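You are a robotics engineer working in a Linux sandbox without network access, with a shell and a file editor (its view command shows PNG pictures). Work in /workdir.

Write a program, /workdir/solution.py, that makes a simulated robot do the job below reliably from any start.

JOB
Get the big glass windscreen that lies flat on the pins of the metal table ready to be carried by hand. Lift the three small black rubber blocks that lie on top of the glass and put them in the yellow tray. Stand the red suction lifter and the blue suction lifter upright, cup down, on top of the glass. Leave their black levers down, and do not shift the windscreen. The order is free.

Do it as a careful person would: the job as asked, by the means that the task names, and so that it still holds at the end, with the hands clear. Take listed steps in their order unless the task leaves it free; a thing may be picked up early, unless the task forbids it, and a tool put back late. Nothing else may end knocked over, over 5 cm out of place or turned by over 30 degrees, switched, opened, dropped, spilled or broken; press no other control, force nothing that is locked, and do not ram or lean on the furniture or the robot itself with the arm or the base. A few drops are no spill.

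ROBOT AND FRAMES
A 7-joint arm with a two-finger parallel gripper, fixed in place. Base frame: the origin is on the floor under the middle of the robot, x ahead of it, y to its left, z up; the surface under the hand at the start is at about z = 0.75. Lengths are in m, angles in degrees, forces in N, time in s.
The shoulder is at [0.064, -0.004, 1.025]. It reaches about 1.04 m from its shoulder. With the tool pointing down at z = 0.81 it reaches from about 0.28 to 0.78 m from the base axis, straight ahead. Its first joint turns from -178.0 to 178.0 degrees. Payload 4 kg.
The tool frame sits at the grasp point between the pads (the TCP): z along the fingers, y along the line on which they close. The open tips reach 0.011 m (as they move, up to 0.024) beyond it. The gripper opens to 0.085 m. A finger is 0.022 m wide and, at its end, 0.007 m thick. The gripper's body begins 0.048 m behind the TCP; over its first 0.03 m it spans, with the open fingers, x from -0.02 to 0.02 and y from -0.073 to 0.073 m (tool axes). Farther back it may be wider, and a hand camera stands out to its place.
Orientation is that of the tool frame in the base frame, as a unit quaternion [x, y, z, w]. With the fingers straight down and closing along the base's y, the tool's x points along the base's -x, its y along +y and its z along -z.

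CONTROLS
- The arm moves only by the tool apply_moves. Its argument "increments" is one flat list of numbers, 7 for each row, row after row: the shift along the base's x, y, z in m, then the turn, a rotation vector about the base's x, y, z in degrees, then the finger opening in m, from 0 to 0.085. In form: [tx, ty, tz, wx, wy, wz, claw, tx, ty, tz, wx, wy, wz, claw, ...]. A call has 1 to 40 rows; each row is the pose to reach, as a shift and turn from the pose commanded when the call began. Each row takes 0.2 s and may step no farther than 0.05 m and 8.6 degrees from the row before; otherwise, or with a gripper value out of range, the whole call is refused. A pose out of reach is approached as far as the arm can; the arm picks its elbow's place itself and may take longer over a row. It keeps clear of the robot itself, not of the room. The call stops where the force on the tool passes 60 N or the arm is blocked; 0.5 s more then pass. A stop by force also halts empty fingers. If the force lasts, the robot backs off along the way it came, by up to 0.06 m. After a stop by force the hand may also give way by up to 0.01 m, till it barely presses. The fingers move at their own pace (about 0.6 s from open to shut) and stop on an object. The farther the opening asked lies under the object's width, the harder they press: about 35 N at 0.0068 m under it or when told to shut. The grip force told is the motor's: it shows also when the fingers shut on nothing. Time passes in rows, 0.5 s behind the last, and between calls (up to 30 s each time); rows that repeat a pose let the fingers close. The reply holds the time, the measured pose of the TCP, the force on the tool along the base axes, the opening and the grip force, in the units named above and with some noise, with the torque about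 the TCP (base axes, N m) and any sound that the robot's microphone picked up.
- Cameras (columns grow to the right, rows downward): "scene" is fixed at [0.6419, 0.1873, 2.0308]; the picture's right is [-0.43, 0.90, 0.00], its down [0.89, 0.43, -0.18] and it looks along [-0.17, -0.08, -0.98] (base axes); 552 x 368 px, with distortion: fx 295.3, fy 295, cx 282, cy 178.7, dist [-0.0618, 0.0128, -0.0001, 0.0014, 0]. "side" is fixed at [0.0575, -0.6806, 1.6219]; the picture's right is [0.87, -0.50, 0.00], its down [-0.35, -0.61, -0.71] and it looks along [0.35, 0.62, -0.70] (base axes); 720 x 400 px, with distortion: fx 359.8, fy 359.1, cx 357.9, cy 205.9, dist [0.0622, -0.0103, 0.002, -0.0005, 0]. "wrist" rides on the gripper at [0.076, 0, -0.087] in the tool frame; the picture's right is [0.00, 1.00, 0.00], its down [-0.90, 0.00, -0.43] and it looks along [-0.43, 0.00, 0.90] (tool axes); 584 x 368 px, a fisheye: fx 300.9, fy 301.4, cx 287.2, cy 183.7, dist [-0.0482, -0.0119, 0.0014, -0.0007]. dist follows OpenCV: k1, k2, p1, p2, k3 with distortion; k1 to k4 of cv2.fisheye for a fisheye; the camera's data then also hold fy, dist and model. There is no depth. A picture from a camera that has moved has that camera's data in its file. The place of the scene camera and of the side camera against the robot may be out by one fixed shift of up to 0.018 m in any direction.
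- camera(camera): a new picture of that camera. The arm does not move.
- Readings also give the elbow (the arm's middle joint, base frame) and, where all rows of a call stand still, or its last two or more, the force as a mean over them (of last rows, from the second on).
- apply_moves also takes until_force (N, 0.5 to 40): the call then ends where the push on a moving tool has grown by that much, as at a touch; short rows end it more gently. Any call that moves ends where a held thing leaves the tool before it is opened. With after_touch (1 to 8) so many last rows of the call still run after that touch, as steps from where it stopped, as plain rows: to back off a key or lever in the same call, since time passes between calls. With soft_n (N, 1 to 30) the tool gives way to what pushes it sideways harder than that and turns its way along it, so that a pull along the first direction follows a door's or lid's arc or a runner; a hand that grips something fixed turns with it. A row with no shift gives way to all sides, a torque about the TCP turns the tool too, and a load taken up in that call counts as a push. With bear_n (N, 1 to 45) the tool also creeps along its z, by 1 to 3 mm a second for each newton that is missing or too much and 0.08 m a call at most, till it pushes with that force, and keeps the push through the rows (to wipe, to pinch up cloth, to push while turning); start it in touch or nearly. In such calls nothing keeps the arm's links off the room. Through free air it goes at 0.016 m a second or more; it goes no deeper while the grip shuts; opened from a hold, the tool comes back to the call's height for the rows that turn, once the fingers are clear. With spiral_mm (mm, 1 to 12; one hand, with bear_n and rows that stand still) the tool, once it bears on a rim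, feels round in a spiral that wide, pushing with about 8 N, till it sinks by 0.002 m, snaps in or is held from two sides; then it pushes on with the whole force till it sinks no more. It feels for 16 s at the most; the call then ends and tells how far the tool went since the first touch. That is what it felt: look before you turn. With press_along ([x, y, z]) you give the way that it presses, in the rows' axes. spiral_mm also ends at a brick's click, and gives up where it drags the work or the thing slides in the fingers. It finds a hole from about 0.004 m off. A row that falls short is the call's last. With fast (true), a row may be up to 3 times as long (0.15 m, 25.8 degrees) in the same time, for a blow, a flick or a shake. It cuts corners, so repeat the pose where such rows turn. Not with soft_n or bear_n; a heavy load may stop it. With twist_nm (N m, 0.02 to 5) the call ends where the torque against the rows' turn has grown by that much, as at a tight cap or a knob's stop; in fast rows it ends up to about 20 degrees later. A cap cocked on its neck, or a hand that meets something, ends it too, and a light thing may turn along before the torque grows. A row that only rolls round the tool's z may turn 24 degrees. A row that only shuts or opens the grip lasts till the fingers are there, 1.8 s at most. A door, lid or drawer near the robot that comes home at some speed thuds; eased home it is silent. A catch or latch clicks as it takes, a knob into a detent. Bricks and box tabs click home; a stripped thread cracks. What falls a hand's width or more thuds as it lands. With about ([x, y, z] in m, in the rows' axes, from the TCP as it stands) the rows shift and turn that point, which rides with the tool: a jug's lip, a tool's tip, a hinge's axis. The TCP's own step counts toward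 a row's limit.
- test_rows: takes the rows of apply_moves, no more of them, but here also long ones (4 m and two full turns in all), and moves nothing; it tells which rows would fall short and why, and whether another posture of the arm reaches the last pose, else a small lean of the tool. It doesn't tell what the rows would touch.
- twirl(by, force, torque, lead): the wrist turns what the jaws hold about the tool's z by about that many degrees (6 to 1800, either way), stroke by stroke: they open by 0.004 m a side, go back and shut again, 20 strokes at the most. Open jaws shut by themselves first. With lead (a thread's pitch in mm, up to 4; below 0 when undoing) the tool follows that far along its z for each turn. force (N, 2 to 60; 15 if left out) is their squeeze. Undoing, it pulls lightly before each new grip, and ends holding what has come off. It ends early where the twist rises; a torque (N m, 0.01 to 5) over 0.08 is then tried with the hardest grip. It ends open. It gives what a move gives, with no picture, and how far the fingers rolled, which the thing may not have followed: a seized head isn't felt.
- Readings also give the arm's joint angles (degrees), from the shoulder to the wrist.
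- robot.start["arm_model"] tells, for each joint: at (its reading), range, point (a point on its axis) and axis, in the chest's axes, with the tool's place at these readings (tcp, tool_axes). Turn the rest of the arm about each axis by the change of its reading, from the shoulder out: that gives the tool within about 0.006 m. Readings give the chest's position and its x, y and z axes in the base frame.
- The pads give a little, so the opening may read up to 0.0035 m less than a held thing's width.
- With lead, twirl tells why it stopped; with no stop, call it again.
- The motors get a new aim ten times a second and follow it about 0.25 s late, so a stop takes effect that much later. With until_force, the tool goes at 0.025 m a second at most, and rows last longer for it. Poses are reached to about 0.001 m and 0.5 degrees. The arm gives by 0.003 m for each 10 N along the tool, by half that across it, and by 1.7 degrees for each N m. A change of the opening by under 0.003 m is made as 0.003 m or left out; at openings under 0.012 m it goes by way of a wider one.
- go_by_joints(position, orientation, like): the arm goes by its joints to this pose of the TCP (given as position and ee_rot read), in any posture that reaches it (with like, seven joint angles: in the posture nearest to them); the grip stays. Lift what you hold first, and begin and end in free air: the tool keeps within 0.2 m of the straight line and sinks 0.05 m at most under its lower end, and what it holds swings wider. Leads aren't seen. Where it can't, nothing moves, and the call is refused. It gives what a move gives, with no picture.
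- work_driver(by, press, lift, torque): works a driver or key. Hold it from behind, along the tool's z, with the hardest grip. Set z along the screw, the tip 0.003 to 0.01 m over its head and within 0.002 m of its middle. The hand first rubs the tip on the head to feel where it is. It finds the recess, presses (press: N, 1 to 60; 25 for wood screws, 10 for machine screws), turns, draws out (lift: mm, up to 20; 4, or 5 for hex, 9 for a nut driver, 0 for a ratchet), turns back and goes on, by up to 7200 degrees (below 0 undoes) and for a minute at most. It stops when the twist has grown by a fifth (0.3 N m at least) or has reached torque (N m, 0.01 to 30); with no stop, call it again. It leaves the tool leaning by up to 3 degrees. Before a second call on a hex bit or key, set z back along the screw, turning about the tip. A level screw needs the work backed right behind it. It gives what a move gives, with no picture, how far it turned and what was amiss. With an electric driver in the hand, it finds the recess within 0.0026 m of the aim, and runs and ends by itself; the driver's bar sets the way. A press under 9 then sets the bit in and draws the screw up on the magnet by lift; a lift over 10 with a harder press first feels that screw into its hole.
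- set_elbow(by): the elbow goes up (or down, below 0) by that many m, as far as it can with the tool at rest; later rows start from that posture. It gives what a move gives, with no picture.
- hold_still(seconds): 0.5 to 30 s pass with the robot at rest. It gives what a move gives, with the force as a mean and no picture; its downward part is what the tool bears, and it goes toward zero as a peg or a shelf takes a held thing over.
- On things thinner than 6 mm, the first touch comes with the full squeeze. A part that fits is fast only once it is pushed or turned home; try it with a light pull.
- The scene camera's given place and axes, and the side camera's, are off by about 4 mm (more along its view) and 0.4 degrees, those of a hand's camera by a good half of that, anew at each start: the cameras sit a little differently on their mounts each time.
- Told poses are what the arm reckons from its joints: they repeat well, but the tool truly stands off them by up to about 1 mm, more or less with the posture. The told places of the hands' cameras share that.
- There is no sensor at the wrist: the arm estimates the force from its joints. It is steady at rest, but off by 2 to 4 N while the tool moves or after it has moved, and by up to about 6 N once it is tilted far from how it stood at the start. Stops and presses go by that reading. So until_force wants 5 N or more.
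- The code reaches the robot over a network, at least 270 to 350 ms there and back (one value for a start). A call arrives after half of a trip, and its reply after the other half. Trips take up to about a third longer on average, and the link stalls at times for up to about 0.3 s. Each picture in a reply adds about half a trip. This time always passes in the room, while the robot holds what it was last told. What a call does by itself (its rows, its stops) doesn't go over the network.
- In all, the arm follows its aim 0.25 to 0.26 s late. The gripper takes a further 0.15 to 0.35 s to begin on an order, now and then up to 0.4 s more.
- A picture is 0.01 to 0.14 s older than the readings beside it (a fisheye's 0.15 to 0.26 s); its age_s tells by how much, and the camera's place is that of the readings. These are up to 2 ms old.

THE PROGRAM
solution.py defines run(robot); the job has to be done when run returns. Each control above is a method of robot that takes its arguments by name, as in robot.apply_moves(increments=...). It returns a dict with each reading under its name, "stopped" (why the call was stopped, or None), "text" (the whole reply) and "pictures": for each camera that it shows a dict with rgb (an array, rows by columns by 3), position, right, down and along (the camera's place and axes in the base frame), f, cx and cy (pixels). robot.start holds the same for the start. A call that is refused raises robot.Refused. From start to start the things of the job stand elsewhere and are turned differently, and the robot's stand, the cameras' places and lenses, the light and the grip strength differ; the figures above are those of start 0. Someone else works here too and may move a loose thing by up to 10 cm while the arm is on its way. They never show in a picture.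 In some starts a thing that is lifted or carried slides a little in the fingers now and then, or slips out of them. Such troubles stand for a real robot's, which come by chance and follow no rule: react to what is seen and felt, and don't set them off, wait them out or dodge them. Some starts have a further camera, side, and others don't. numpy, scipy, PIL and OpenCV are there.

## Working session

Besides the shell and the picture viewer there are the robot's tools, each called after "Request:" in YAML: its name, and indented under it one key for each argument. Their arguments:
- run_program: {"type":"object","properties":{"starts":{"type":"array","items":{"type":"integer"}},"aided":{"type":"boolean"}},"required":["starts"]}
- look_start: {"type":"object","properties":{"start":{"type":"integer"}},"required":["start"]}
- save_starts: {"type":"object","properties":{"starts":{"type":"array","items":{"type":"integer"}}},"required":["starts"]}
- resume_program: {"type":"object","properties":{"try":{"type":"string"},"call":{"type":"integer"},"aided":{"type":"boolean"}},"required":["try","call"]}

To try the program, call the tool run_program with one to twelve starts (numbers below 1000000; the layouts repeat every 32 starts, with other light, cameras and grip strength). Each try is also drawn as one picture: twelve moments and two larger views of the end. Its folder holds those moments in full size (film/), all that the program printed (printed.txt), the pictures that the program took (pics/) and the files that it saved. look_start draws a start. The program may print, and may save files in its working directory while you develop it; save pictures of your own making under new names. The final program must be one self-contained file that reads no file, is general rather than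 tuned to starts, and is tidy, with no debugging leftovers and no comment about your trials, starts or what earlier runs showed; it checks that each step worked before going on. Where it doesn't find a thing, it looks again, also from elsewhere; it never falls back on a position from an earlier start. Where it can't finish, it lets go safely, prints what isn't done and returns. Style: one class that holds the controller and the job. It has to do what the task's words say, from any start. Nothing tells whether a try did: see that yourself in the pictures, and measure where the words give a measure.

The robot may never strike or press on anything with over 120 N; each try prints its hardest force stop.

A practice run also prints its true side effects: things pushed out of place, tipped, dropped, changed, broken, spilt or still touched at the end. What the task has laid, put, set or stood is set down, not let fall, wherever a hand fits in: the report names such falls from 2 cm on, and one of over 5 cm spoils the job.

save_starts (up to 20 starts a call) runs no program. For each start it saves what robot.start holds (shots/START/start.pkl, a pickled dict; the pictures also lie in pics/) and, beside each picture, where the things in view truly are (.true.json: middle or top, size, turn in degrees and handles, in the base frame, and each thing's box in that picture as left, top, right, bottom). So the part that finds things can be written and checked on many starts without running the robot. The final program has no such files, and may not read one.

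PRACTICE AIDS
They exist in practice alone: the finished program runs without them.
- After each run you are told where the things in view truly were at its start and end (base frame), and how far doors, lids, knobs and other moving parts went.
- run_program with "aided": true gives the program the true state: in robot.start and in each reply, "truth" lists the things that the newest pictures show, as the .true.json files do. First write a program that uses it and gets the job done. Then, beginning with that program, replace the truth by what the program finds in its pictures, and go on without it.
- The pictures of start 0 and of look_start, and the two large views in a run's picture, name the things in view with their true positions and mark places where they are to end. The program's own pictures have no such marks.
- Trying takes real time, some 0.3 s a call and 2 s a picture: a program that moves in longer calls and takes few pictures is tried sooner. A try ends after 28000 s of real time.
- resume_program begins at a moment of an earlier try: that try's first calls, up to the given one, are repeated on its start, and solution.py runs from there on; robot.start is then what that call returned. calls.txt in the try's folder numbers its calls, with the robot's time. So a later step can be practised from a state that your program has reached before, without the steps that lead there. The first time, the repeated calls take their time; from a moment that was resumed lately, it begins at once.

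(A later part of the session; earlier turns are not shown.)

```bash
cd /workdir && cat -n solution.py | sed -n 330,800p
```

```text
   330	            if not 0.3 < area < 2.0:
   331	                continue
   332	            seen = np.float32(dark * cv2.dilate(np.uint8(patch), np.ones((3, 3))))
   333	            fits = []
   334	            for size in sizes:
   335	                fits.append((*self.match(pic, seen, self.block_shape(size), lambda *place: self.resting(surface, *place),
   336	                                         [(*point[:2], yaw) for yaw in range(0, 180, 20)]), size))
   337	                if fits[-1][1] > 0.95:
   338	                    break
   339	            pose, overlap, in_view, size = max(fits, key=lambda fit: fit[1])
   340	            self.note("block", surface, pose[:3, 3].round(4), round(float(overlap), 3), round(float(in_view), 2), size,
   341	                      round(area, 2), np.percentile(value[patch], 30))
   342	            if overlap > 0.9 and in_view > 0.8:
   343	                found.append((pose, size))
   344	        return found
   345	
   346	    def note(self, *words):
   347	        print(f"[{self.reading['time_s']:.0f}]", *words)
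   348	
   349	    def look(self, camera="wrist"):
   350	        """Takes a picture and updates the places of the tray and the lifters; returns it and what it shows."""
   351	        pic = self.picture(camera)
   352	        return pic, [name for name in ("tray", *LIFTERS) if name != self.held and self.find(pic, name) is not None]
   353	
   354	    # ------------------------------------------------------------------ reach and clearance
   355	
   356	    def joints(self, poses):
   357	        """The arm's joint angles for tool poses, with the elbow up."""
   358	        upper, fore, hand = self.links
   359	        side, fingers = poses[..., :3, 0], poses[..., :3, 2]
   360	        x, y, z = np.moveaxis(poses[..., :3, 3] - hand * fingers - self.shoulder, -1, 0)
   361	        swing = np.arctan2(y, x)
   362	        bend = np.arccos(np.clip((x * x + y * y + z * z - upper ** 2 - fore ** 2) / (2 * upper * fore), -1, 1))
   363	        lean = np.arctan2(np.hypot(x, y), z) - np.arctan2(fore * np.sin(bend), upper + fore * np.cos(bend))
   364	        slant = np.sin(lean + bend)
   365	        forearm = np.stack([slant * np.cos(swing), slant * np.sin(swing), np.cos(lean + bend)], -1)
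   366	        elbow_axis = np.stack([-np.sin(swing), np.cos(swing), 0 * swing], -1)
   367	        wrist_axis = np.cross(forearm, fingers)
   368	
   369	        def turn(start, end, axis):
   370	            return np.arctan2(np.sum(np.cross(start, end) * axis, -1), np.sum(start * end, -1))
   371	
   372	        return np.degrees(np.stack([swing, lean, 0 * swing, bend, turn(elbow_axis, wrist_axis, -forearm),
   373	                                    np.arccos(np.clip(np.sum(forearm * fingers, -1), -1, 1)),
   374	                                    turn(np.cross(fingers, wrist_axis), side, -fingers)], -1))
   375	
   376	    def ease(self, poses):
   377	        """By how many degrees the tightest joint stays within its comfortable range; below 0 is out of reach."""
   378	        angles = self.joints(poses)[..., 3:]
   379	        return np.minimum(angles - (16, -130, 12, -168), (143, 130, 114, 168) - angles).min(-1)
   380	
   381	    def obstacles(self, without=()):
   382	        """Upright prisms (pose, half length, half width, rounding, bottom, top, sag) round all that is in the way."""
   383	        def fixed(centre):
   384	            return self.glass @ self.frame((*centre, 0.0))
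   385	
   386	        prisms = [(fixed(centre), 0.0, 0.0, ROLLER_RADIUS, 0.0, STOPS_Z + 0.01, 0.0) for centre in ROLLERS]
   387	        prisms += [(fixed(centre), *POST_HALF, 0.0, 0.0, STOPS_Z, 0.0) for centre in POSTS]
   388	        prisms.append((fixed(RAIL), *RAIL_HALF, 0.0, 0.0, RAIL_Z, 0.0))
   389	        if "glass" not in without:
   390	            prisms.append((self.glass, *GLASS_HALF, 0.0, GLASS_Z - 0.01, GLASS_Z, GLASS_SAG))
   391	        for name, pose in self.things.items():
   392	            if name in without or name == self.held:
   393	                continue
   394	            if name == "tray":
   395	                for side, wall in product((-1, 1), np.eye(2)):
   396	                    middle = pose @ self.frame((*(side * wall * TRAY_HALF * 0.98), 0.0))
   397	                    prisms.append((middle, *((1 - wall) * TRAY_HALF), 0.004, -1.0, TRAY_RIM, 0.0))
   398	            else:
   399	                prisms.append((pose, 0.0, 0.0, CUP_RADIUS, 0.0, 0.03, 0.0))
   400	                prisms.append((pose, BAR_HALF, BAR_RADIUS, 0.0, 0.0, BAR_HEIGHT + BAR_RADIUS, 0.0))
   401	                prisms.append((pose @ self.frame((0.0, -0.04, 0.0)), 0.014, 0.04, 0.0, 0.0, 0.045, 0.0))
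   402	        if "blocks" not in without:
   403	            prisms += [(pose, size[0] / 2, size[1] / 2, 0.0, 0.0, size[2], 0.0) for pose, size in self.blocks]
   404	        return prisms
   405	
   406	    def clearance(self, poses, opening, prisms, load=None):
   407	        """The least distance from the hand and its load to the prisms, for each tool pose."""
   408	        half, tip = opening / 2, self.tip_reach(opening)
   409	        balls = [(0.0, 0.0, z, 0.046) for z in np.arange(-0.095, -0.3, -0.035)]
   410	        balls += [(0.0, 0.0, -0.31, 0.07), (*LENS, 0.022)]
   411	        for side in (-1, 1):
   412	            balls += [(0.0, side * (half + 0.003), tip - 0.011, 0.011), (0.0, side * (half + 0.01), -0.012, 0.016),
   413	                      (0.0, side * (half + 0.018), -0.038, 0.02), (0.0, side * 0.05, -0.065, 0.026),
   414	                      (0.06, side * 0.025, -0.16, 0.035)]
   415	        balls = np.array(balls) if load is None else np.vstack([balls, load])
   416	        centres = np.einsum("...ij,bj->...bi", poses[..., :3, :3], balls[:, :3]) + poses[..., None, :3, 3]
   417	        least = np.full(poses.shape[:-2], np.inf)
   418	        for pose, half_x, half_y, rounding, bottom, top, sag in prisms:
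   419	            x, y, z = np.moveaxis(self.inward(pose, centres), -1, 0)
   420	            beside = np.hypot(np.maximum(abs(x) - half_x, 0), np.maximum(abs(y) - half_y, 0)) - rounding
   421	            beyond = abs(z + sag * y * y - (top + bottom) / 2) - (top - bottom) / 2
   422	            distance = np.hypot(np.maximum(beside, 0), np.maximum(beyond, 0))
   423	            least = np.minimum(least, (distance - balls[:, 3]).min(-1))
   424	        return least
   425	
   426	    # ------------------------------------------------------------------ paths
   427	
   428	    def to_polar(self, pose):
   429	        """(swing, radius, height, roll, tilt x, tilt y) of a tool pose about the shoulder's upright axis."""
   430	        x, y, _ = pose[:3, 3] - self.shoulder
   431	        turn = Rotation.from_matrix((pose @ FINGERS_DOWN)[:3, :3])
   432	        yaw = 2 * np.degrees(np.arctan2(*turn.as_quat()[2:]))
   433	        tilt = (Rotation.from_rotvec(-yaw * UP, degrees=True) * turn).as_rotvec(degrees=True)
   434	        swing, last_joint = np.degrees(np.arctan2(y, x)), self.joints(pose)[6]
   435	        roll = last_joint + (yaw - swing - last_joint + 180) % 360 - 180
   436	        return np.array([swing, np.hypot(x, y), pose[2, 3], roll, *tilt[:2]])
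   437	
   438	    def from_polar(self, polar):
   439	        swing, radius, height, roll, tilt_x, tilt_y = np.asarray(polar, float).T
   440	        poses = np.tile(np.eye(4), (len(swing), 1, 1))
   441	        turn = Rotation.from_rotvec(np.outer(swing + roll, UP), degrees=True)
   442	        poses[:, :3, :3] = (turn * Rotation.from_rotvec(np.c_[tilt_x, tilt_y, 0 * roll], degrees=True)).as_matrix()
   443	        poses[:, :3, 3] = np.c_[self.shoulder[0] + radius * np.cos(np.radians(swing)),
   444	                                self.shoulder[1] + radius * np.sin(np.radians(swing)), height]
   445	        return poses @ FINGERS_DOWN
   446	
   447	    def path(self, keys, step=0.035):
   448	        """Tool poses, one for each row, that lead round the shoulder through polar key poses."""
   449	        rows = []
   450	        for start, end in zip(keys, keys[1:]):
   451	            change = end - start
   452	            length = np.linalg.norm([np.radians(change[0]) * max(start[1], end[1]), *change[1:3]])
   453	            angle = np.linalg.norm([change[0] + change[3], *change[4:]])
   454	            count = int(np.ceil(max(length / step, angle / 6.5, 1e-3)))
   455	            rows.extend(start + np.outer(np.arange(1, count + 1) / count, change))
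   456	        return self.from_polar(rows)
   457	
   458	    def route(self, start, goal, opening, load=None, without=()):
   459	        """Polar key poses of a way that is within reach and clear of everything, or None."""
   460	        ends = np.array([start, goal])
   461	        prisms = self.obstacles(without)
   462	        room, ease = self.clearance(ends, opening, prisms, load), min(self.ease(ends).min() - 1, 2)
   463	        hang = 0.03 if load is None else max(0.03, (load[:, 3] - load[:, :3] @ start[2, :3]).max())
   464	
   465	        def climb(pose, height, radius, aside):
   466	            if pose[2, 3] > height - 0.01:
   467	                top = self.to_polar(pose)
   468	                return [self.to_polar(pose), np.r_[top[0], min(top[1], radius), top[2:]]]
   469	            rise = height - pose[2, 3]
   470	            away = -self.glass[:3, 0] * (aside if rise > 0.12 else 0.0)
   471	            keys = [self.to_polar(self.shifted(pose, shift)) for shift in
   472	                    (0 * UP, away + 0.25 * rise * UP, away + 0.6 * rise * UP, away + rise * UP)]
   473	            keys[-1][1] = min(keys[-1][1], radius)
   474	            return keys
   475	
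   476	        ways = [[self.to_polar(start), self.to_polar(goal)]]
   477	        for extra, radius, aside in product((0.0, 0.05, 0.1), (1.0, 0.7, 0.6, 0.5, 0.4), (0.0, 0.03)):
   478	            height = STOPS_Z + 0.04 + hang + extra
   479	            ways.append(climb(start, height, radius, aside) + climb(goal, height, radius, aside)[::-1])
   480	        best, best_spare = None, -1.0
   481	        for keys in ways:
   482	            poses = self.path(keys, 0.02)
   483	            if self.ease(poses).min() < ease:
   484	                continue
   485	            from_ends = np.linalg.norm(poses[:, None, :3, 3] - ends[:, :3, 3], axis=-1)
   486	            wanted = np.minimum((room + 0.2 * from_ends).min(1), 0.027)
   487	            clear = self.clearance(poses, opening, prisms, load)
   488	            spare = (clear - wanted).min()
   489	            if spare > -0.002:
   490	                return keys
   491	            if spare > best_spare and clear.min() > min(0.006, room.min() - 0.002):
   492	                best, best_spare = keys, spare
   493	        return best
   494	
   495	    # ------------------------------------------------------------------ moving
   496	
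   497	    @property
   498	    def pose(self):
   499	        pose = np.eye(4)
   500	        pose[:3, :3] = Rotation.from_quat(self.reading["ee_rot"]).as_matrix()
   501	        pose[:3, 3] = self.reading["position"]
   502	        return pose
   503	
   504	    def send(self, poses, **options):
   505	        """Drives through tool poses, one a row. Returns why the arm stopped early, or None."""
   506	        poses = np.asarray(poses)
   507	        for part in np.array_split(poses, -(-len(poses) // 25)):
   508	            now = self.pose
   509	            turns = Rotation.from_matrix(part[:, :3, :3] @ now[:3, :3].T).as_rotvec(degrees=True)
   510	            rows = np.c_[part[:, :3, 3] - now[:3, 3], turns, np.full(len(part), self.grip)]
   511	            self.reading = self.robot.apply_moves(increments=rows.ravel().tolist(), **options)
   512	            self.debug(options)
   513	            if self.held and self.reading["opening"] < 0.007:
   514	                held, self.held, self.load = self.held, None, None
   515	                self.things.pop(held, None)
   516	                raise RuntimeError(f"the {self.label(held)} slipped out of the fingers")
   517	            if self.reading["stopped"] or self.gap(self.pose, part[-1])[0] > 0.012:
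   518	                return self.reading["stopped"] or "fell short"
   519	        return None
   520	
   521	    def debug(self, options):
   522	        r = self.reading
   523	        extra = {k: v for k, v in r.items() if k not in ("text", "time_s", "position", "ee_rot", "force", "mean force", "torque", "opening", "grip_force", "joint angles", "elbow", "chest position", "chest axes", "truth", "pictures", "joints allow a turn about the tool's z of") and v is not None}
   524	        self.note("  at", r["position"], "F", r.get("mean force", r["force"]), "o", r["opening"], r["grip_force"], "q", r["joint angles"], options, extra)
   525	        if self.held and "truth" in r:
   526	            near = [t for t in r["truth"] if "centre" in t and "size" in t and np.linalg.norm(np.array(t["centre"]) - r["position"]) < 0.08]
   527	            for t in near:
   528	                self.note("     truth in hand", t["name"], self.inward(self.pose, t["centre"]).round(4), t["tilt"], t["foot_top_z"])
   529	
   530	    def slide(self, goal, step=0.02, **options):
   531	        """A short move straight to a tool pose. Returns why the arm stopped early, or None."""
   532	        return self.send([*self.path([self.to_polar(self.pose), self.to_polar(goal)], step), goal], **options)
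   533	
   534	    def set_grip(self, opening):
   535	        self.grip = opening
   536	        self.send([self.pose] * 3)
   537	
   538	    def swing_to(self, goal):
   539	        """Goes through free air by the joints, into the elbow-up posture."""
   540	        self.reading = self.robot.go_by_joints(position=goal[:3, 3].tolist(), like=self.joints(goal).tolist(),
   541	                                               orientation=Rotation.from_matrix(goal[:3, :3]).as_quat().tolist())
   542	        self.debug("joints")
   543	
   544	    def travel(self, goal):
   545	        """Takes the hand and its load to a tool pose by a clear way."""
   546	        keys = self.route(self.pose, goal, max(self.grip, self.reading["opening"]), self.load)
   547	        if keys is None:
   548	            raise RuntimeError("no clear way was found")
   549	        stop = self.send([*self.path(keys, 0.028 if self.held else 0.04), goal])
   550	        distance, angle = self.gap(self.pose, goal)
   551	        if stop or distance > 0.008 or angle > 4:
   552	            raise RuntimeError(f"the arm didn't arrive ({stop})")
   553	
   554	    def view(self, point, distance):
   555	        """Takes the hand camera to where it looks down on a point, and looks."""
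   556	        x, y, _ = point - self.shoulder
   557	        swing = np.degrees(np.arctan2(y, x))
   558	        poses = self.from_polar([(swing, 0.0, 0.0, roll, tilt_x, tilt_y) for roll, tilt_x, tilt_y in
   559	                                 product(range(-150, 151, 15), (-20, -10, 0, 10, 20), (-30, -20, -10, 0, 10))])
< truncated lines 231-234 >
...   merit = self.merit(poses, self.grip, self.obstacles(), self.load) - slant / 25 - self.effort(poses)
   564	        for pose in poses[np.argsort(-merit)[:8]]:
   565	            if self.ease(pose) > 0 and self.route(self.pose, pose, self.grip, self.load) is not None:
   566	                self.travel(pose)
   567	                return self.look()
   568	        raise RuntimeError("no place to look from was found")
   569	
   570	    # ------------------------------------------------------------------ choosing grips and places
   571	
   572	    def merit(self, poses, opening, prisms, load=None):
   573	        """0 for tool poses with reach and room to spare, less where they are tight, far less where they fail."""
   574	        ease, room = self.ease(poses), self.clearance(poses, opening, prisms, load)
   575	        return np.minimum(ease / 15 - 1, 0) + 2 * np.minimum(room / 0.03 - 1, 0) - 100 * ((ease < 0) | (room < 0.002))
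   576	
   577	    def effort(self, poses):
   578	        """A small cost for turning the hand from where it is, which also keeps a choice from changing."""
   579	        cosine = (np.einsum("...ij,ij->...", poses[..., :3, :3], self.pose[:3, :3]) - 1) / 2
   580	        angle = np.degrees(np.arccos(cosine.clip(-1, 1)))
   581	        return angle / 600 + 0.15 * (angle > 6)
   582	
   583	    def block_grips(self, size):
   584	        """Tool poses in a block's frame, across its narrow side and just over the surface, and their costs."""
   585	        grips, costs = [], []
   586	        for yaw, lean in product((0, 180), range(-35, 36, 5)):
   587	            height = 0.002 + 0.011 * np.sin(np.radians(abs(lean)))
   588	            tips = self.frame((0.0, 0.0, height), yaw, (0.0, lean)) @ FINGERS_DOWN
   589	            grips.append(self.backed(tips, self.tip_reach(size[1]) - 0.001))
   590	            costs.append((lean / 25) ** 2)
   591	        return np.array(grips), np.array(costs)
   592	
   593	    def lifter_grips(self):
   594	        """Tool poses in a lifter's frame, across the middle of its bar, and their costs."""
   595	        grips, costs = [], []
   596	        leans = [(0, 0), *product((10, 20, 25, 30), range(0, 360, 15))]
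   597	        for (lean, way), side in product(leans, (-1, 1)):
   598	            way, slant = np.radians(way), np.radians(lean)
   599	            fingers = np.array([np.sin(slant) * np.cos(way), np.sin(slant) * np.sin(way), -np.cos(slant)])
   600	            closing = side * np.cross(fingers, (1.0, 0.0, 0.0)) / np.hypot(*fingers[1:])
   601	            grip = self.frame(BAR_HEIGHT * UP)
   602	            grip[:3, :3] = np.c_[np.cross(closing, fingers), closing, fingers]
   603	            grips.append(self.backed(grip, -0.002))
   604	            costs.append(0.5 * fingers[0] ** 2 + 2.5 * fingers[1] ** 2)
   605	        return np.array(grips), np.array(costs)
   606	
   607	    def tray_spots(self):
   608	        """Poses for a block on the tray's floor, and their costs."""
   609	        spots = list(product(np.linspace(-0.056, 0.056, 5), np.linspace(-0.036, 0.036, 3), range(0, 360, 15)))
   610	        poses = np.array([self.things["tray"] @ self.frame((x, y, TRAY_FLOOR), yaw) for x, y, yaw in spots])
   611	        costs = np.zeros(len(spots))
   612	        for block, _ in self.blocks:
   613	            costs += np.maximum(0, 2 - np.linalg.norm(poses[:, :3, 3] - block[:3, 3], axis=1) / 0.026) * 3
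   614	        return poses, costs
   615	
   616	    def glass_spots(self, name):
   617	        """Poses for a lifter on the glass, best well in from the edge and to its own side, and their costs."""
   618	        others = [self.things[other][:3, 3] for other in LIFTERS if other != name and other in self.things]
   619	        own = self.inward(self.glass, self.things[name][:3, 3])[1]
   620	        side = np.sign(own - (self.inward(self.glass, others[0])[1] if others else 0.0))
   621	        spots = list(product(np.arange(0.1, 0.25, 0.02), np.arange(-0.26, 0.27, 0.04)))
   622	        turns = np.array([self.frame(yaw=yaw) for yaw in range(0, 360, 15)])
   623	        poses = np.array([self.on_glass(depth - GLASS_HALF[0], y) for depth, y in spots])
   624	        costs = np.array([((0.24 - depth) / 0.07) ** 2 + ((y - 0.18 * side) / 0.1) ** 2 for depth, y in spots])
   625	        for other in others:
   626	            costs += 100 * (np.linalg.norm(poses[:, :3, 3] - other, axis=1) < 0.2)
   627	        return (poses[:, None] @ turns).reshape(-1, 4, 4), np.repeat(costs, len(turns))
   628	
   629	    def choose(self, thing, grips, spots, item):
   630	        """The best grip and spot with a clear way between them. thing is None once the hand holds it."""
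   631	        (grips, grip_costs), (spots, spot_costs) = grips, spots
   632	        prisms = self.obstacles((item["name"], "glass"))
   633	        merits = -grip_costs
   634	        if thing is not None:
   635	            picks = thing @ grips
   636	            hovers = self.backed(picks, item["standoff"])
   637	            below = () if thing[2, 3] < GLASS_Z - 0.1 else ("glass",)
   638	            near = self.obstacles((item["name"], *below))
   639	            merits = merits - self.effort(picks) + np.min([self.merit(poses, item["opening"], near) for poses in
   640	                                                           (picks, (picks + hovers) / 2, hovers)], 0)
   641	        kept = np.argsort(-merits)[:60]
   642	        places = spots @ grips[kept, None]
   643	        ease = np.minimum(self.ease(places), self.ease(self.shifted(places, HOVER * UP)))
   644	        merits = merits[kept, None] - spot_costs + np.minimum(ease / 15 - 1, 0) - 100 * (ease < 0)
   645	        options = []
   646	        for index, row, merit in zip(kept, places, merits):
   647	            best = np.argsort(-merit)[:150]
   648	            room = self.clearance(row[best], item["release"], prisms, self.carried(item, grips[index]))
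   649	            total = merit[best] + 2 * np.minimum(room / 0.025 - 1, 0) - 100 * (room < 0.002)
   650	            options += [(total[i], index, row[best[i]]) for i in np.argsort(-total)[:3 if thing is not None else 12]]
   651	        for total, index, place in sorted(options, key=lambda option: -option[0])[:60]:
   652	            start = self.pose if thing is None else self.shifted(thing @ grips[index], HOVER * UP)
   653	            if total > -50 and self.route(start, self.shifted(place, HOVER * UP), item["release"],
   654	                                          self.carried(item, grips[index]), (item["name"],)) is not None:
   655	                self.note("choice", round(total, 2), self.to_polar(start).round(2), self.to_polar(place).round(2),
   656	                          self.inward(self.glass, place[:3, 3]).round(3))
   657	                return grips[index], place
   658	        raise RuntimeError(f"no way to carry the {self.label(item['name'])} was found")
   659	
   660	    def carried(self, item, grip):
   661	        """The balls round an item, in the frame of the tool that holds it."""
   662	        return np.c_[self.inward(grip, item["balls"][:, :3]), item["balls"][:, 3]]
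   663	
   664	    @staticmethod
   665	    def label(name):
   666	        return f"{name} lifter" if name in LIFTERS else name
   667	
   668	    # ------------------------------------------------------------------ picking and placing
   669	
   670	    def pick(self, item, thing, locate, grips, spots):
   671	        """Looks at a thing from close by until it stays put, grips it and lifts it clear. Returns the grip."""
   672	        self.grip = item["opening"]
   673	        for looks in range(TRIES):
   674	            grip, _ = self.choose(thing, grips, spots(), item)
   675	            goal = thing @ grip
   676	            hover = self.backed(goal, item["standoff"])
   677	            distance, angle = self.gap(self.pose, hover)
   678	            if looks and distance < 0.025 and angle < 20:
   679	                break
   680	            self.travel(hover)
   681	            thing = locate(thing)
   682	            if thing is None:
   683	                raise RuntimeError(f"the {self.label(item['name'])} isn't where it was")
   684	        else:
   685	            raise RuntimeError(f"the {self.label(item['name'])} keeps moving")
   686	        self.send([*self.path([self.to_polar(pose) for pose in (
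   687	            self.pose, self.backed(goal, 0.07), self.backed(goal, item["guard"]))], 0.02)])
   688	        if self.slide(goal, 0.005, until_force=TOUCH_N + 2) and self.gap(self.pose, goal)[0] > 0.004:
   689	            self.slide(hover)
   690	            raise RuntimeError(f"the fingers met something on the way to the {self.label(item['name'])}")
   691	        self.set_grip(0.0)
   692	        if not -0.006 < self.reading["opening"] - item["width"] < 0.004:
   693	            self.set_grip(item["opening"])
   694	            self.slide(hover)
   695	            raise RuntimeError(f"the fingers missed the {self.label(item['name'])}")
   696	        grip = np.linalg.inv(thing) @ self.pose
   697	        self.held, self.load = item["name"], self.carried(item, grip)
   698	        self.slide(self.shifted(self.pose, HOVER * UP), 0.008)
   699	        return grip
   700	
   701	    def set_down(self, item, place):
   702	        """Lowers the held thing from over its place until it rests, lets go and draws back."""
   703	        lowest = self.shifted(place, -0.02 * UP)
   704	        if not self.slide(lowest, 0.004, until_force=TOUCH_N):
   705	            self.slide(self.shifted(place, HOVER * UP))
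   706	            raise RuntimeError(f"nothing bore the {self.label(self.held)}")
   707	        self.note("touch at", round(self.pose[2, 3] - place[2, 3], 4))
   708	        self.held = self.load = None
   709	        self.set_grip(item["release"])
   710	        self.slide(self.backed(self.pose, 0.06), 0.012)
   711	
   712	    def move_block(self, block, size, surface):
   713	        item = {"name": "block", "width": size[1], "opening": size[1] + 0.028, "release": size[1] + 0.012,
   714	                "standoff": 0.09, "guard": size[2] + 0.01, "balls": np.array([(x, 0.0, size[2] / 2, 0.011) for x in (-0.008, 0.008)])}
   715	
   716	        def others(blocks, pose):
   717	            return [other for other in blocks if self.gap(other[0], pose)[0] > 0.015]
   718	
   719	        def locate(before):
   720	            found = self.find_blocks(self.look()[0], surface)
   721	            alike = [pose for pose, seen_size in found if seen_size == size and self.gap(pose, before)[0] < 0.03]
   722	            if not alike:
   723	                return None
   724	            pose = min(alike, key=lambda pose: self.gap(pose, before)[0])
   725	            self.blocks = others(found, pose)
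   726	            return pose
   727	
   728	        self.blocks = others(self.blocks, block)
   729	        grip = self.pick(item, block, locate, self.block_grips(size), self.tray_spots)
   730	        self.search("tray")
   731	        _, place = self.choose(None, (grip[None], np.zeros(1)), self.tray_spots(), item)
   732	        self.travel(self.shifted(place, HOVER * UP))
   733	        self.set_down(item, place)
   734	
   735	    def move_lifter(self, name):
   736	        balls = [(*point, 0.016) for point in self.ring(0.045, 0.015, 12)]
   737	        balls += [(0.0, -0.068, 0.039, 0.017), (-0.047, 0.0, BAR_HEIGHT, 0.013), (0.047, 0.0, BAR_HEIGHT, 0.013)]
   738	        item = {"name": name, "width": 2 * BAR_RADIUS, "opening": 0.052, "release": 0.046,
   739	                "standoff": 0.11, "guard": 0.04, "balls": np.array(balls)}
   740	        grip = self.pick(item, self.things[name], lambda _: self.things[name] if name in self.look()[1] else None,
   741	                         self.lifter_grips(), lambda: self.glass_spots(name))
   742	        _, place = self.choose(None, (grip[None], np.zeros(1)), self.glass_spots(name), item)
   743	        self.travel(self.shifted(place, HOVER * UP))
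   744	        self.set_down(item, place)
   745	        self.things[name] = place @ np.linalg.inv(grip)
   746	
   747	    # ------------------------------------------------------------------ the job
   748	
   749	    def survey(self):
   750	        """Finds the windscreen from above its near edge, and the things round it."""
   751	        pics = [self.prepare(self.reading["pictures"]["wrist"])]
   752	        scene = self.prepare(self.reading["pictures"]["scene"])
   753	        side = 1 if self.pose[1, 3] > 0 else -1
   754	        for radius, height in ((0.47, 1.2), (0.55, 1.16), (0.4, 1.24)):
   755	            for swing in (32 * side, 0, -32 * side):
   756	                self.swing_to(self.from_polar([(swing, radius, height, 0, 0, -20)])[0])
   757	                pics.append(self.picture())
   758	            side = -side
   759	            self.glass = self.find_glass(pics[1:])
   760	            if self.glass is not None:
   761	                break
   762	        else:
   763	            raise RuntimeError("the windscreen wasn't found")
   764	        for pic, name in product([scene, *pics], ("tray", *LIFTERS)):
   765	            self.find(pic, name)
   766	
   767	    def search(self, name):
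   768	        """Brings the tray or a lifter into the hand camera's view, looking wider if it isn't where it was."""
   769	        def places():
   770	            if name in self.things:
   771	                yield self.things[name][:3, 3]
   772	            if self.find(self.picture("scene"), name) is not None:
   773	                yield self.things[name][:3, 3]
   774	            for y in (-0.55, -0.2, 0.15, 0.5):
   775	                yield self.outward(self.glass, (-0.62, y, TABLE_Z))
   776	            for y in (0.3, -0.3):
   777	                yield self.outward(self.glass, (-0.3, y, GLASS_Z))
   778	
   779	        for place in places():
   780	            pic, shown = self.view(place, 0.36 if place[2] < GLASS_Z - 0.1 else 0.3)
   781	            if name in shown:
   782	                if name == "tray":
   783	                    self.blocks = self.find_blocks(pic, "tray")
   784	                return
   785	        raise RuntimeError(f"the {self.label(name)} wasn't found")
   786	
   787	    def clear_block(self):
   788	        """Moves one block into the tray. Returns False if none is left on the glass."""
   789	        pic, _ = self.view(self.outward(self.glass, (-0.34, -0.04, GLASS_Z)), 0.28)
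   790	        self.blocks = self.find_blocks(pic, "glass")
   791	        if not self.blocks:
   792	            return False
   793	        self.move_block(*self.blocks[0], "glass")
   794	        return True
   795	
   796	    def run(self):
   797	        self.survey()
   798	        for _ in range(8):
   799	            try:
   800	                if not self.clear_block():
```

```bash
cd /workdir && sed -n 554,570p solution.py; sed -n 796,820p solution.py; ls runs/004_start1/pics; grep -v "  at \|truth in hand" runs/004_start1/printed.txt | cut -c1-200 | head -90; cat dev/grid.py; cat dev/cam.py; cat dev/t3.py
```

```text
    def view(self, point, distance):
        """Takes the hand camera to where it looks down on a point, and looks."""
        x, y, _ = point - self.shoulder
        swing = np.degrees(np.arctan2(y, x))
        poses = self.from_polar([(swing, 0.0, 0.0, roll, tilt_x, tilt_y) for roll, tilt_x, tilt_y in
                                 product(range(-150, 151, 15), (-20, -10, 0, 10, 20), (-30, -20, -10, 0, 10))])
        sight = np.array([-np.sin(np.radians(15)), 0.0, np.cos(np.radians(15))])
        poses[:, :3, 3] = point - poses[:, :3, :3] @ (LENS + distance * sight)
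        slant = np.degrees(np.arccos(-(poses[:, 2, :3] @ sight).clip(-1, 1)))
        merit = self.merit(poses, self.grip, self.obstacles(), self.load) - slant / 25 - self.effort(poses)
        for pose in poses[np.argsort(-merit)[:8]]:
            if self.ease(pose) > 0 and self.route(self.pose, pose, self.grip, self.load) is not None:
                self.travel(pose)
                return self.look()
        raise RuntimeError("no place to look from was found")

    # ------------------------------------------------------------------ choosing grips and places
    def run(self):
        self.survey()
        for _ in range(8):
            try:
                if not self.clear_block():
                    break
            except RuntimeError as setback:
                self.note("SETBACK", setback)
        for name in LIFTERS:
            for _ in range(3):
                try:
                    self.search(name)
                    if self.things[name][2, 3] > 0.85:
                        break
                    self.move_lifter(name)
                except RuntimeError as setback:
                    self.note("SETBACK", setback)
        self.search("tray")
        self.note("in tray", len(self.blocks))


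def run(robot):
    WindscreenJob(robot).run()
000_scene.json
000_scene.png
000_side.json
000_side.png
000_wrist.json
000_wrist.png
003_wrist.json
003_wrist.png
005_wrist.json
005_wrist.png
008_wrist.json
008_wrist.png
011_wrist.json
011_wrist.png
013_wrist.json
013_wrist.png
023_wrist.json
023_wrist.png
032_wrist.json
032_wrist.png
034_wrist.json
034_wrist.png
044_wrist.json
044_wrist.png
052_wrist.json
052_wrist.png
055_wrist.json
055_wrist.png
057_wrist.json
057_wrist.png
072_wrist.json
072_wrist.png
075_wrist.json
075_wrist.png
077_wrist.json
077_wrist.png
086_wrist.json
086_wrist.png
088_wrist.json
088_wrist.png
102_wrist.json
102_wrist.png
104_wrist.json
104_wrist.png
[16] glass [1.029 0.105 0.   ] 0.6262017096672858
[16] tray [([0.363, -0.149, 0.75], 0.944, 1.0)]
[16] red [([0.324, 0.299, 0.75], 0.974, 1.0)]
[16] blue [([0.442, -0.4, 0.75], 0.953, 1.0)]
[16] tray [([0.342, -0.164, 0.75], 0.984, 1.0)]
[16] red [([0.307, 0.288, 0.75], 0.968, 1.0)]
[16] blue [([0.425, -0.412, 0.75], 0.947, 1.0)]
[16] tray [([0.348, -0.166, 0.75], 0.994, 1.0)]
[16] red []
[16] blue [([0.428, -0.417, 0.75], 0.946, 1.0)]
[16] tray [([0.324, -0.15, 0.75], 0.916, 0.74)]
[16] red []
[16] blue [([0.429, -0.414, 0.75], 0.939, 0.96)]
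[16] tray [([0.35, -0.166, 0.75], 0.999, 0.06)]
[16] red [([0.311, 0.289, 0.75], 0.989, 0.98)]
[16] blue []
[22] tray [([0.344, -0.161, 0.75], 0.946, 0.77)]
[22] red [([0.314, 0.287, 0.75], 0.978, 0.95)]
[22] blue []
[22] block glass [0.6819 0.0705 0.9768] 0.966 1.0 (0.035, 0.018, 0.012) 0.98 57.584846
[22] block glass [ 0.6622 -0.0487  0.9739] 0.967 1.0 (0.035, 0.018, 0.012) 1.09 53.513523
[22] block glass [0.7022 0.1714 0.9764] 0.962 1.0 (0.035, 0.018, 0.012) 1.09 44.93952
[22] choice -0.26 [ 6.46  0.62  1.03 -7.49  0.52 -4.99] [ -32.8     0.35    0.78 -121.59    0.     -5.  ] [-0.678 -0.293  0.779]
[25] tray []
[25] red []
[25] blue [([0.343, -0.538, 0.75], 0.411, 0.96)]
[25] block glass [0.6812 0.0697 0.9768] 0.984 1.0 (0.035, 0.018, 0.012) 1.08 41.715485
[25] block glass [0.7014 0.1677 0.9765] 0.974 1.0 (0.035, 0.012, 0.018) 1.09 45.23371
[25] block glass [ 0.6625 -0.0478  0.974 ] 0.959 1.0 (0.035, 0.012, 0.018) 1.08 42.885376
[25] choice -0.04 [ 6.39  0.62  1.03 -6.64  0.53 -5.  ] [ -32.8     0.35    0.78 -121.59    0.     -5.  ] [-0.678 -0.293  0.779]
[42] tray [([0.348, -0.164, 0.75], 0.99, 0.99)]
[42] red [([0.309, 0.282, 0.75], 0.95, 0.77)]
[42] blue [([0.427, -0.418, 0.75], 0.955, 1.0)]
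[42] choice 0.0 [-3.208e+01  3.000e-01  1.010e+00  3.243e+01 -3.000e-02 -1.021e+01] [-3.3400e+01  3.5000e-01  7.8000e-01  1.3414e+02 -6.0000e-02 -5.1600e+00] [-0.676 -0.298  0.779]
[50] touch at 0.0036
[59] tray [([0.341, -0.159, 0.75], 0.981, 0.07)]
[59] red [([0.313, 0.288, 0.75], 0.978, 1.0)]
[59] blue []
[59] block glass [0.7016 0.1711 0.9764] 0.963 1.0 (0.035, 0.018, 0.012) 1.09 48.5617
[59] choice -0.4 [ 15.05   0.66   1.03 -15.92  -0.99 -10.02] [ -32.8     0.35    0.78 -136.59   -0.    -10.  ] [-0.673 -0.296  0.78 ]
[63] tray []
[63] red []
[63] blue []
[63] block glass [0.7014 0.1698 0.9765] 0.954 1.0 (0.035, 0.018, 0.012) 1.3 41.30441
[63] block glass [ 0.662  -0.0493  0.9739] 0.938 1.0 (0.035, 0.018, 0.012) 0.99 33.89609
[63] choice -0.16 [ 14.94   0.66   1.03 -15.01  -0.97 -10.  ] [ -32.8     0.35    0.78 -136.59   -0.    -10.  ] [-0.673 -0.296  0.78 ]
[80] tray [([0.347, -0.165, 0.75], 0.982, 0.99)]
[80] red [([0.309, 0.28, 0.75], 0.953, 0.79)]
[80] blue [([0.426, -0.418, 0.75], 0.957, 1.0)]
[80] block tray [ 0.3551 -0.195   0.754 ] 0.988 1.0 (0.035, 0.018, 0.012) 1.06 42.885815
[80] choice -0.16 [-32.29   0.31   1.01  32.52   0.32  -9.87] [-2.6600e+01  3.2000e-01  7.8000e-01  1.1222e+02 -6.0000e-02 -1.0100e+01] [-0.687 -0.246  0.78 ]
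[88] touch at 0.0007
[97] tray [([0.34, -0.162, 0.75], 0.986, 0.07)]
[97] red [([0.312, 0.288, 0.75], 0.977, 1.0)]
[97] blue []
[102] tray [([0.298, -0.123, 0.75], 0.817, 0.01)]
[102] red [([0.309, 0.289, 0.75], 0.99, 1.0)]
[102] blue []
[102] choice -0.88 [ 49.14   0.38   0.86 -69.81  -0.   -30.  ] [ 18.8    0.77   1.06  11.69  -1.88 -28.95] [-0.239  0.144  1.059]
[107] tray [([0.348, -0.172, 0.75], 0.973, 0.53)]
[107] red [([0.307, 0.288, 0.75], 0.99, 1.0)]
[107] blue []
[107] choice -0.61 [ 49.29   0.38   0.86 -69.47  -0.   -30.  ] [ 18.8    0.77   1.06  11.69  -1.88 -28.95] [-0.239  0.144  1.059]
[117] choice -0.49 [ 49.22   0.38   0.86 -69.4    0.08 -30.26] [ 18.81   0.77   1.06  -3.24  -2.03 -29.68] [-0.239  0.144  1.058]
[129] touch at 0.0005
[136] tray []
[136] red [([0.805, 0.264, 0.75], 0.533, 1.0), ([0.789, 0.245, 0.974], 0.985, 1.0)]
[136] blue []
[142] tray [([0.347, -0.162, 0.75], 0.978, 1.0)]
[142] red []
[142] blue [([0.428, -0.416, 0.75], 0.968, 1.0)]
[142] choice -0.36 [-48.41   0.56   0.86  27.27   8.87 -28.66] [ -5.88   0.77   1.06 -27.01  11.24 -27.18] [-0.199 -0.184  1.057]
[146] tray [([0.346, -0.172, 0.75], 0.919, 0.12)]
[146] red []
[146] blue [([0.427, -0.416, 0.75], 0.969, 1.0)]
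[146] choice -0.16 [-48.52   0.56   0.86  27.7    8.87 -28.66] [ -5.88   0.77   1.06 -27.01  11.24 -27.18] [-0.199 -0.184  1.057]
[160] SETBACK the fingers missed the blue lifter
[161] tray [([0.346, -0.163, 0.75], 0.978, 0.46)]
[161] red []
[161] blue [([0.339, -0.4, 0.75], 0.966, 1.0)]
[161] choice -0.34 [-55.05   0.49   0.86  24.37   8.87 -28.66] [ -5.88   0.77   1.06 -27.01  11.24 -27.18] [-0.199 -0.184  1.057]
[165] tray [([0.328, -0.182, 0.75], 0.945, 0.36)]
[165] red []
[165] blue [([0.339, -0.4, 0.75], 0.965, 1.0)]
[165] choice -0.16 [-55.07   0.49   0.86  24.91   8.87 -28.66] [ -5.88   0.77   1.06 -27.01  11.24 -27.18] [-0.199 -0.184  1.057]
[175] choice -0.0 [-55.09   0.49   0.87  25.32   8.78 -28.97] [ -5.87   0.77   1.06 -11.92  11.64 -28.09] [-0.199 -0.184  1.058]
[188] touch at -0.0008
[194] tray []
[194] red [([0.862, 0.48, 0.75], 0.524, 1.0), ([0.788, 0.246, 0.974], 0.953, 0.88)]
[194] blue [([0.882, -0.048, 0.75], 0.548, 1.0), ([0.829, -0.075, 0.973], 0.959, 1.0)]
import cv2,sys,numpy as np,os
out=sys.argv[1]; nc=int(sys.argv[2]); ims=[]
W=1920//nc if nc>2 else 900
for f in sys.argv[3:]:
    im=cv2.imread(f); k=W/im.shape[1]; im=cv2.resize(im,None,fx=k,fy=k,interpolation=cv2.INTER_CUBIC)
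    c=np.zeros((int(W*0.667),W,3),np.uint8); h=min(c.shape[0],im.shape[0]); w=min(W,im.shape[1]); c[:h,:w]=im[:h,:w]
    cv2.putText(c,os.path.basename(f),(5,20),0,0.6,(0,255,0),2); ims.append(c)
while len(ims)%nc: ims.append(ims[0]*0)
cv2.imwrite(out,np.vstack([np.hstack(ims[j:j+nc]) for j in range(0,len(ims),nc)]))
import numpy as np,cv2,json,pickle
def project(c,P):
    P=np.asarray(P,float); d=P-np.asarray(c['position'])
    x=d@np.asarray(c['right']); y=d@np.asarray(c['down']); z=d@np.asarray(c['along']); k=c['dist']
    if c['model']=='fisheye':
        r=np.hypot(x,y)+1e-12; t=np.arctan2(r,z); td=t*(1+k[0]*t**2+k[1]*t**4+k[2]*t**6+k[3]*t**8)
        u,v=x/r*td,y/r*td
        u=np.where(t>1.3,1e3,u)
    else:
        x,y=x/z,y/z; r2=x*x+y*y; s=1+k[0]*r2+k[1]*r2**2+k[4]*r2**3
        u=x*s+2*k[2]*x*y+k[3]*(r2+2*x*x); v=y*s+k[2]*(r2+2*y*y)+2*k[3]*x*y
        u=np.where((z<0)|(r2>3),1e3,u)
    return np.stack([c['f']*u+c['cx'],c['fy']*v+c['cy']],-1)
def rays(c,uv):
    uv=np.asarray(uv,float).reshape(-1,1,2); K=np.array([[c['f'],0,c['cx']],[0,c['fy'],c['cy']],[0,0,1.]])
    n=(cv2.fisheye.undistortPoints if c['model']=='fisheye' else cv2.undistortPoints)(uv,K,np.array(c['dist'],float)).reshape(-1,2)
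    d=n[:,:1]*np.asarray(c['right'])+n[:,1:]*np.asarray(c['down'])+np.asarray(c['along'])
    return d/np.linalg.norm(d,axis=1,keepdims=True)
def onplane(c,uv,z):
    d=rays(c,uv); p=np.asarray(c['position']); return p+d*((z-p[2])/d[:,2:])
def tri(obs):
    A=np.zeros((3,3)); b=np.zeros(3)
    for c,uv in obs:
        d=rays(c,uv)[0]; M=np.eye(3)-np.outer(d,d); A+=M; b+=M@np.asarray(c['position'])
    p=np.linalg.solve(A,b); return p,[np.round(project(c,p)-uv,1) for c,uv in obs]
def load(f):
    c=json.load(open(f+'.json')); c['rgb']=cv2.imread(f+'.png')[:,:,::-1].copy(); return c
def start(i): return pickle.load(open(f'/workdir/shots/{i}/start.pkl','rb'))
def truth(i): return json.load(open(f'/workdir/shots/{i}/pics/000_scene.true.json'))['things']
def rect(c,P):
    uv=project(c,P).astype(np.float32); return cv2.remap(c['rgb'],uv[...,0],uv[...,1],cv2.INTER_LINEAR)
import sys,time; sys.path.insert(0,'/workdir')
from cam import *
import solution as S
from scipy.spatial.transform import Rotation
np.set_printoptions(suppress=True,linewidth=200)
class R: pass
def setpose(J,T): J.reading=dict(J.reading,position=T[:3,3].tolist(),ee_rot=Rotation.from_matrix(T[:3,:3]).as_quat().tolist())
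for i in range(32):
    r=R(); r.start=start(i); J=S.WindscreenJob(r); notes=[]; J.note=lambda *a: notes.append(a)
    if i<3: print(J.joints(J.pose).round(1),r.start['joint angles'],J.links,J.shoulder)
    T=truth(i); W=[t for t in T if 'windscreen' in t['name']][0]['centre']; J.glass=J.frame((*W[:2],0))
    L=sorted([t for t in T if t['name']=='suction lifter'],key=lambda t:-t['centre'][1])
    for n,t in zip(S.LIFTERS,L): J.things[n]=J.frame((*t['centre'][:2],0.75),t['yaw'])
    t=[t for t in T if 'top' in t][0]; J.things['tray']=J.frame((*t['top'][:2],0.75),t['yaw'])
    setpose(J,J.from_polar([(0,0.47,1.2,0,0,-20)])[0])
    size=S.BLOCK_SIZE
    item = {"name": "block", "width": size[1], "opening": size[1] + 0.028, "release": size[1] + 0.012,"standoff": 0.09, "guard": size[2] + 0.01, "balls": np.array([(x, 0.0, size[2] / 2, 0.011) for x in (-0.008, 0.008)])}
    print('---',i)
    for b in [t for t in T if 'block' in t['name']]:
        t0=time.time()
        try: g,p=J.choose(J.resting('glass',*b['centre'][:2]),J.block_grips(size),J.tray_spots(),item); J.blocks.append((p@np.linalg.inv(g),size)); 
        except RuntimeError as e: print('FAIL',e); continue
        if notes[-1][1]<-1.2: print('  B',*notes[-1][1:-1],round(time.time()-t0,1))
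    balls = [(*point, 0.016) for point in J.ring(0.045, 0.015, 12)]+[(0.0, -0.068, 0.039, 0.017), (-0.047, 0.0, .086, 0.013), (0.047, 0.0, .086, 0.013)]
    for n in S.LIFTERS:
        item = {"name": n, "opening": 0.052, "release": 0.046,"standoff": 0.11, "guard": 0.04, "balls": np.array(balls)}
        t0=time.time()
        try: g,p=J.choose(J.things[n],J.lifter_grips(),J.glass_spots(n),item); J.things[n]=p@np.linalg.inv(g); print('  L',*notes[-1][1:],round(time.time()-t0,1))
        except RuntimeError as e: print('FAIL',e)
```

```bash
cd /workdir && P=runs/004_start1/pics; python dev/grid.py /tmp/g.png 3 $P/011_wrist.png $P/013_wrist.png $P/032_wrist.png $P/052_wrist.png $P/023_wrist.png $P/044_wrist.png $P/077_wrist.png $P/088_wrist.png $P/104_wrist.png
```

```text
(no output)
```

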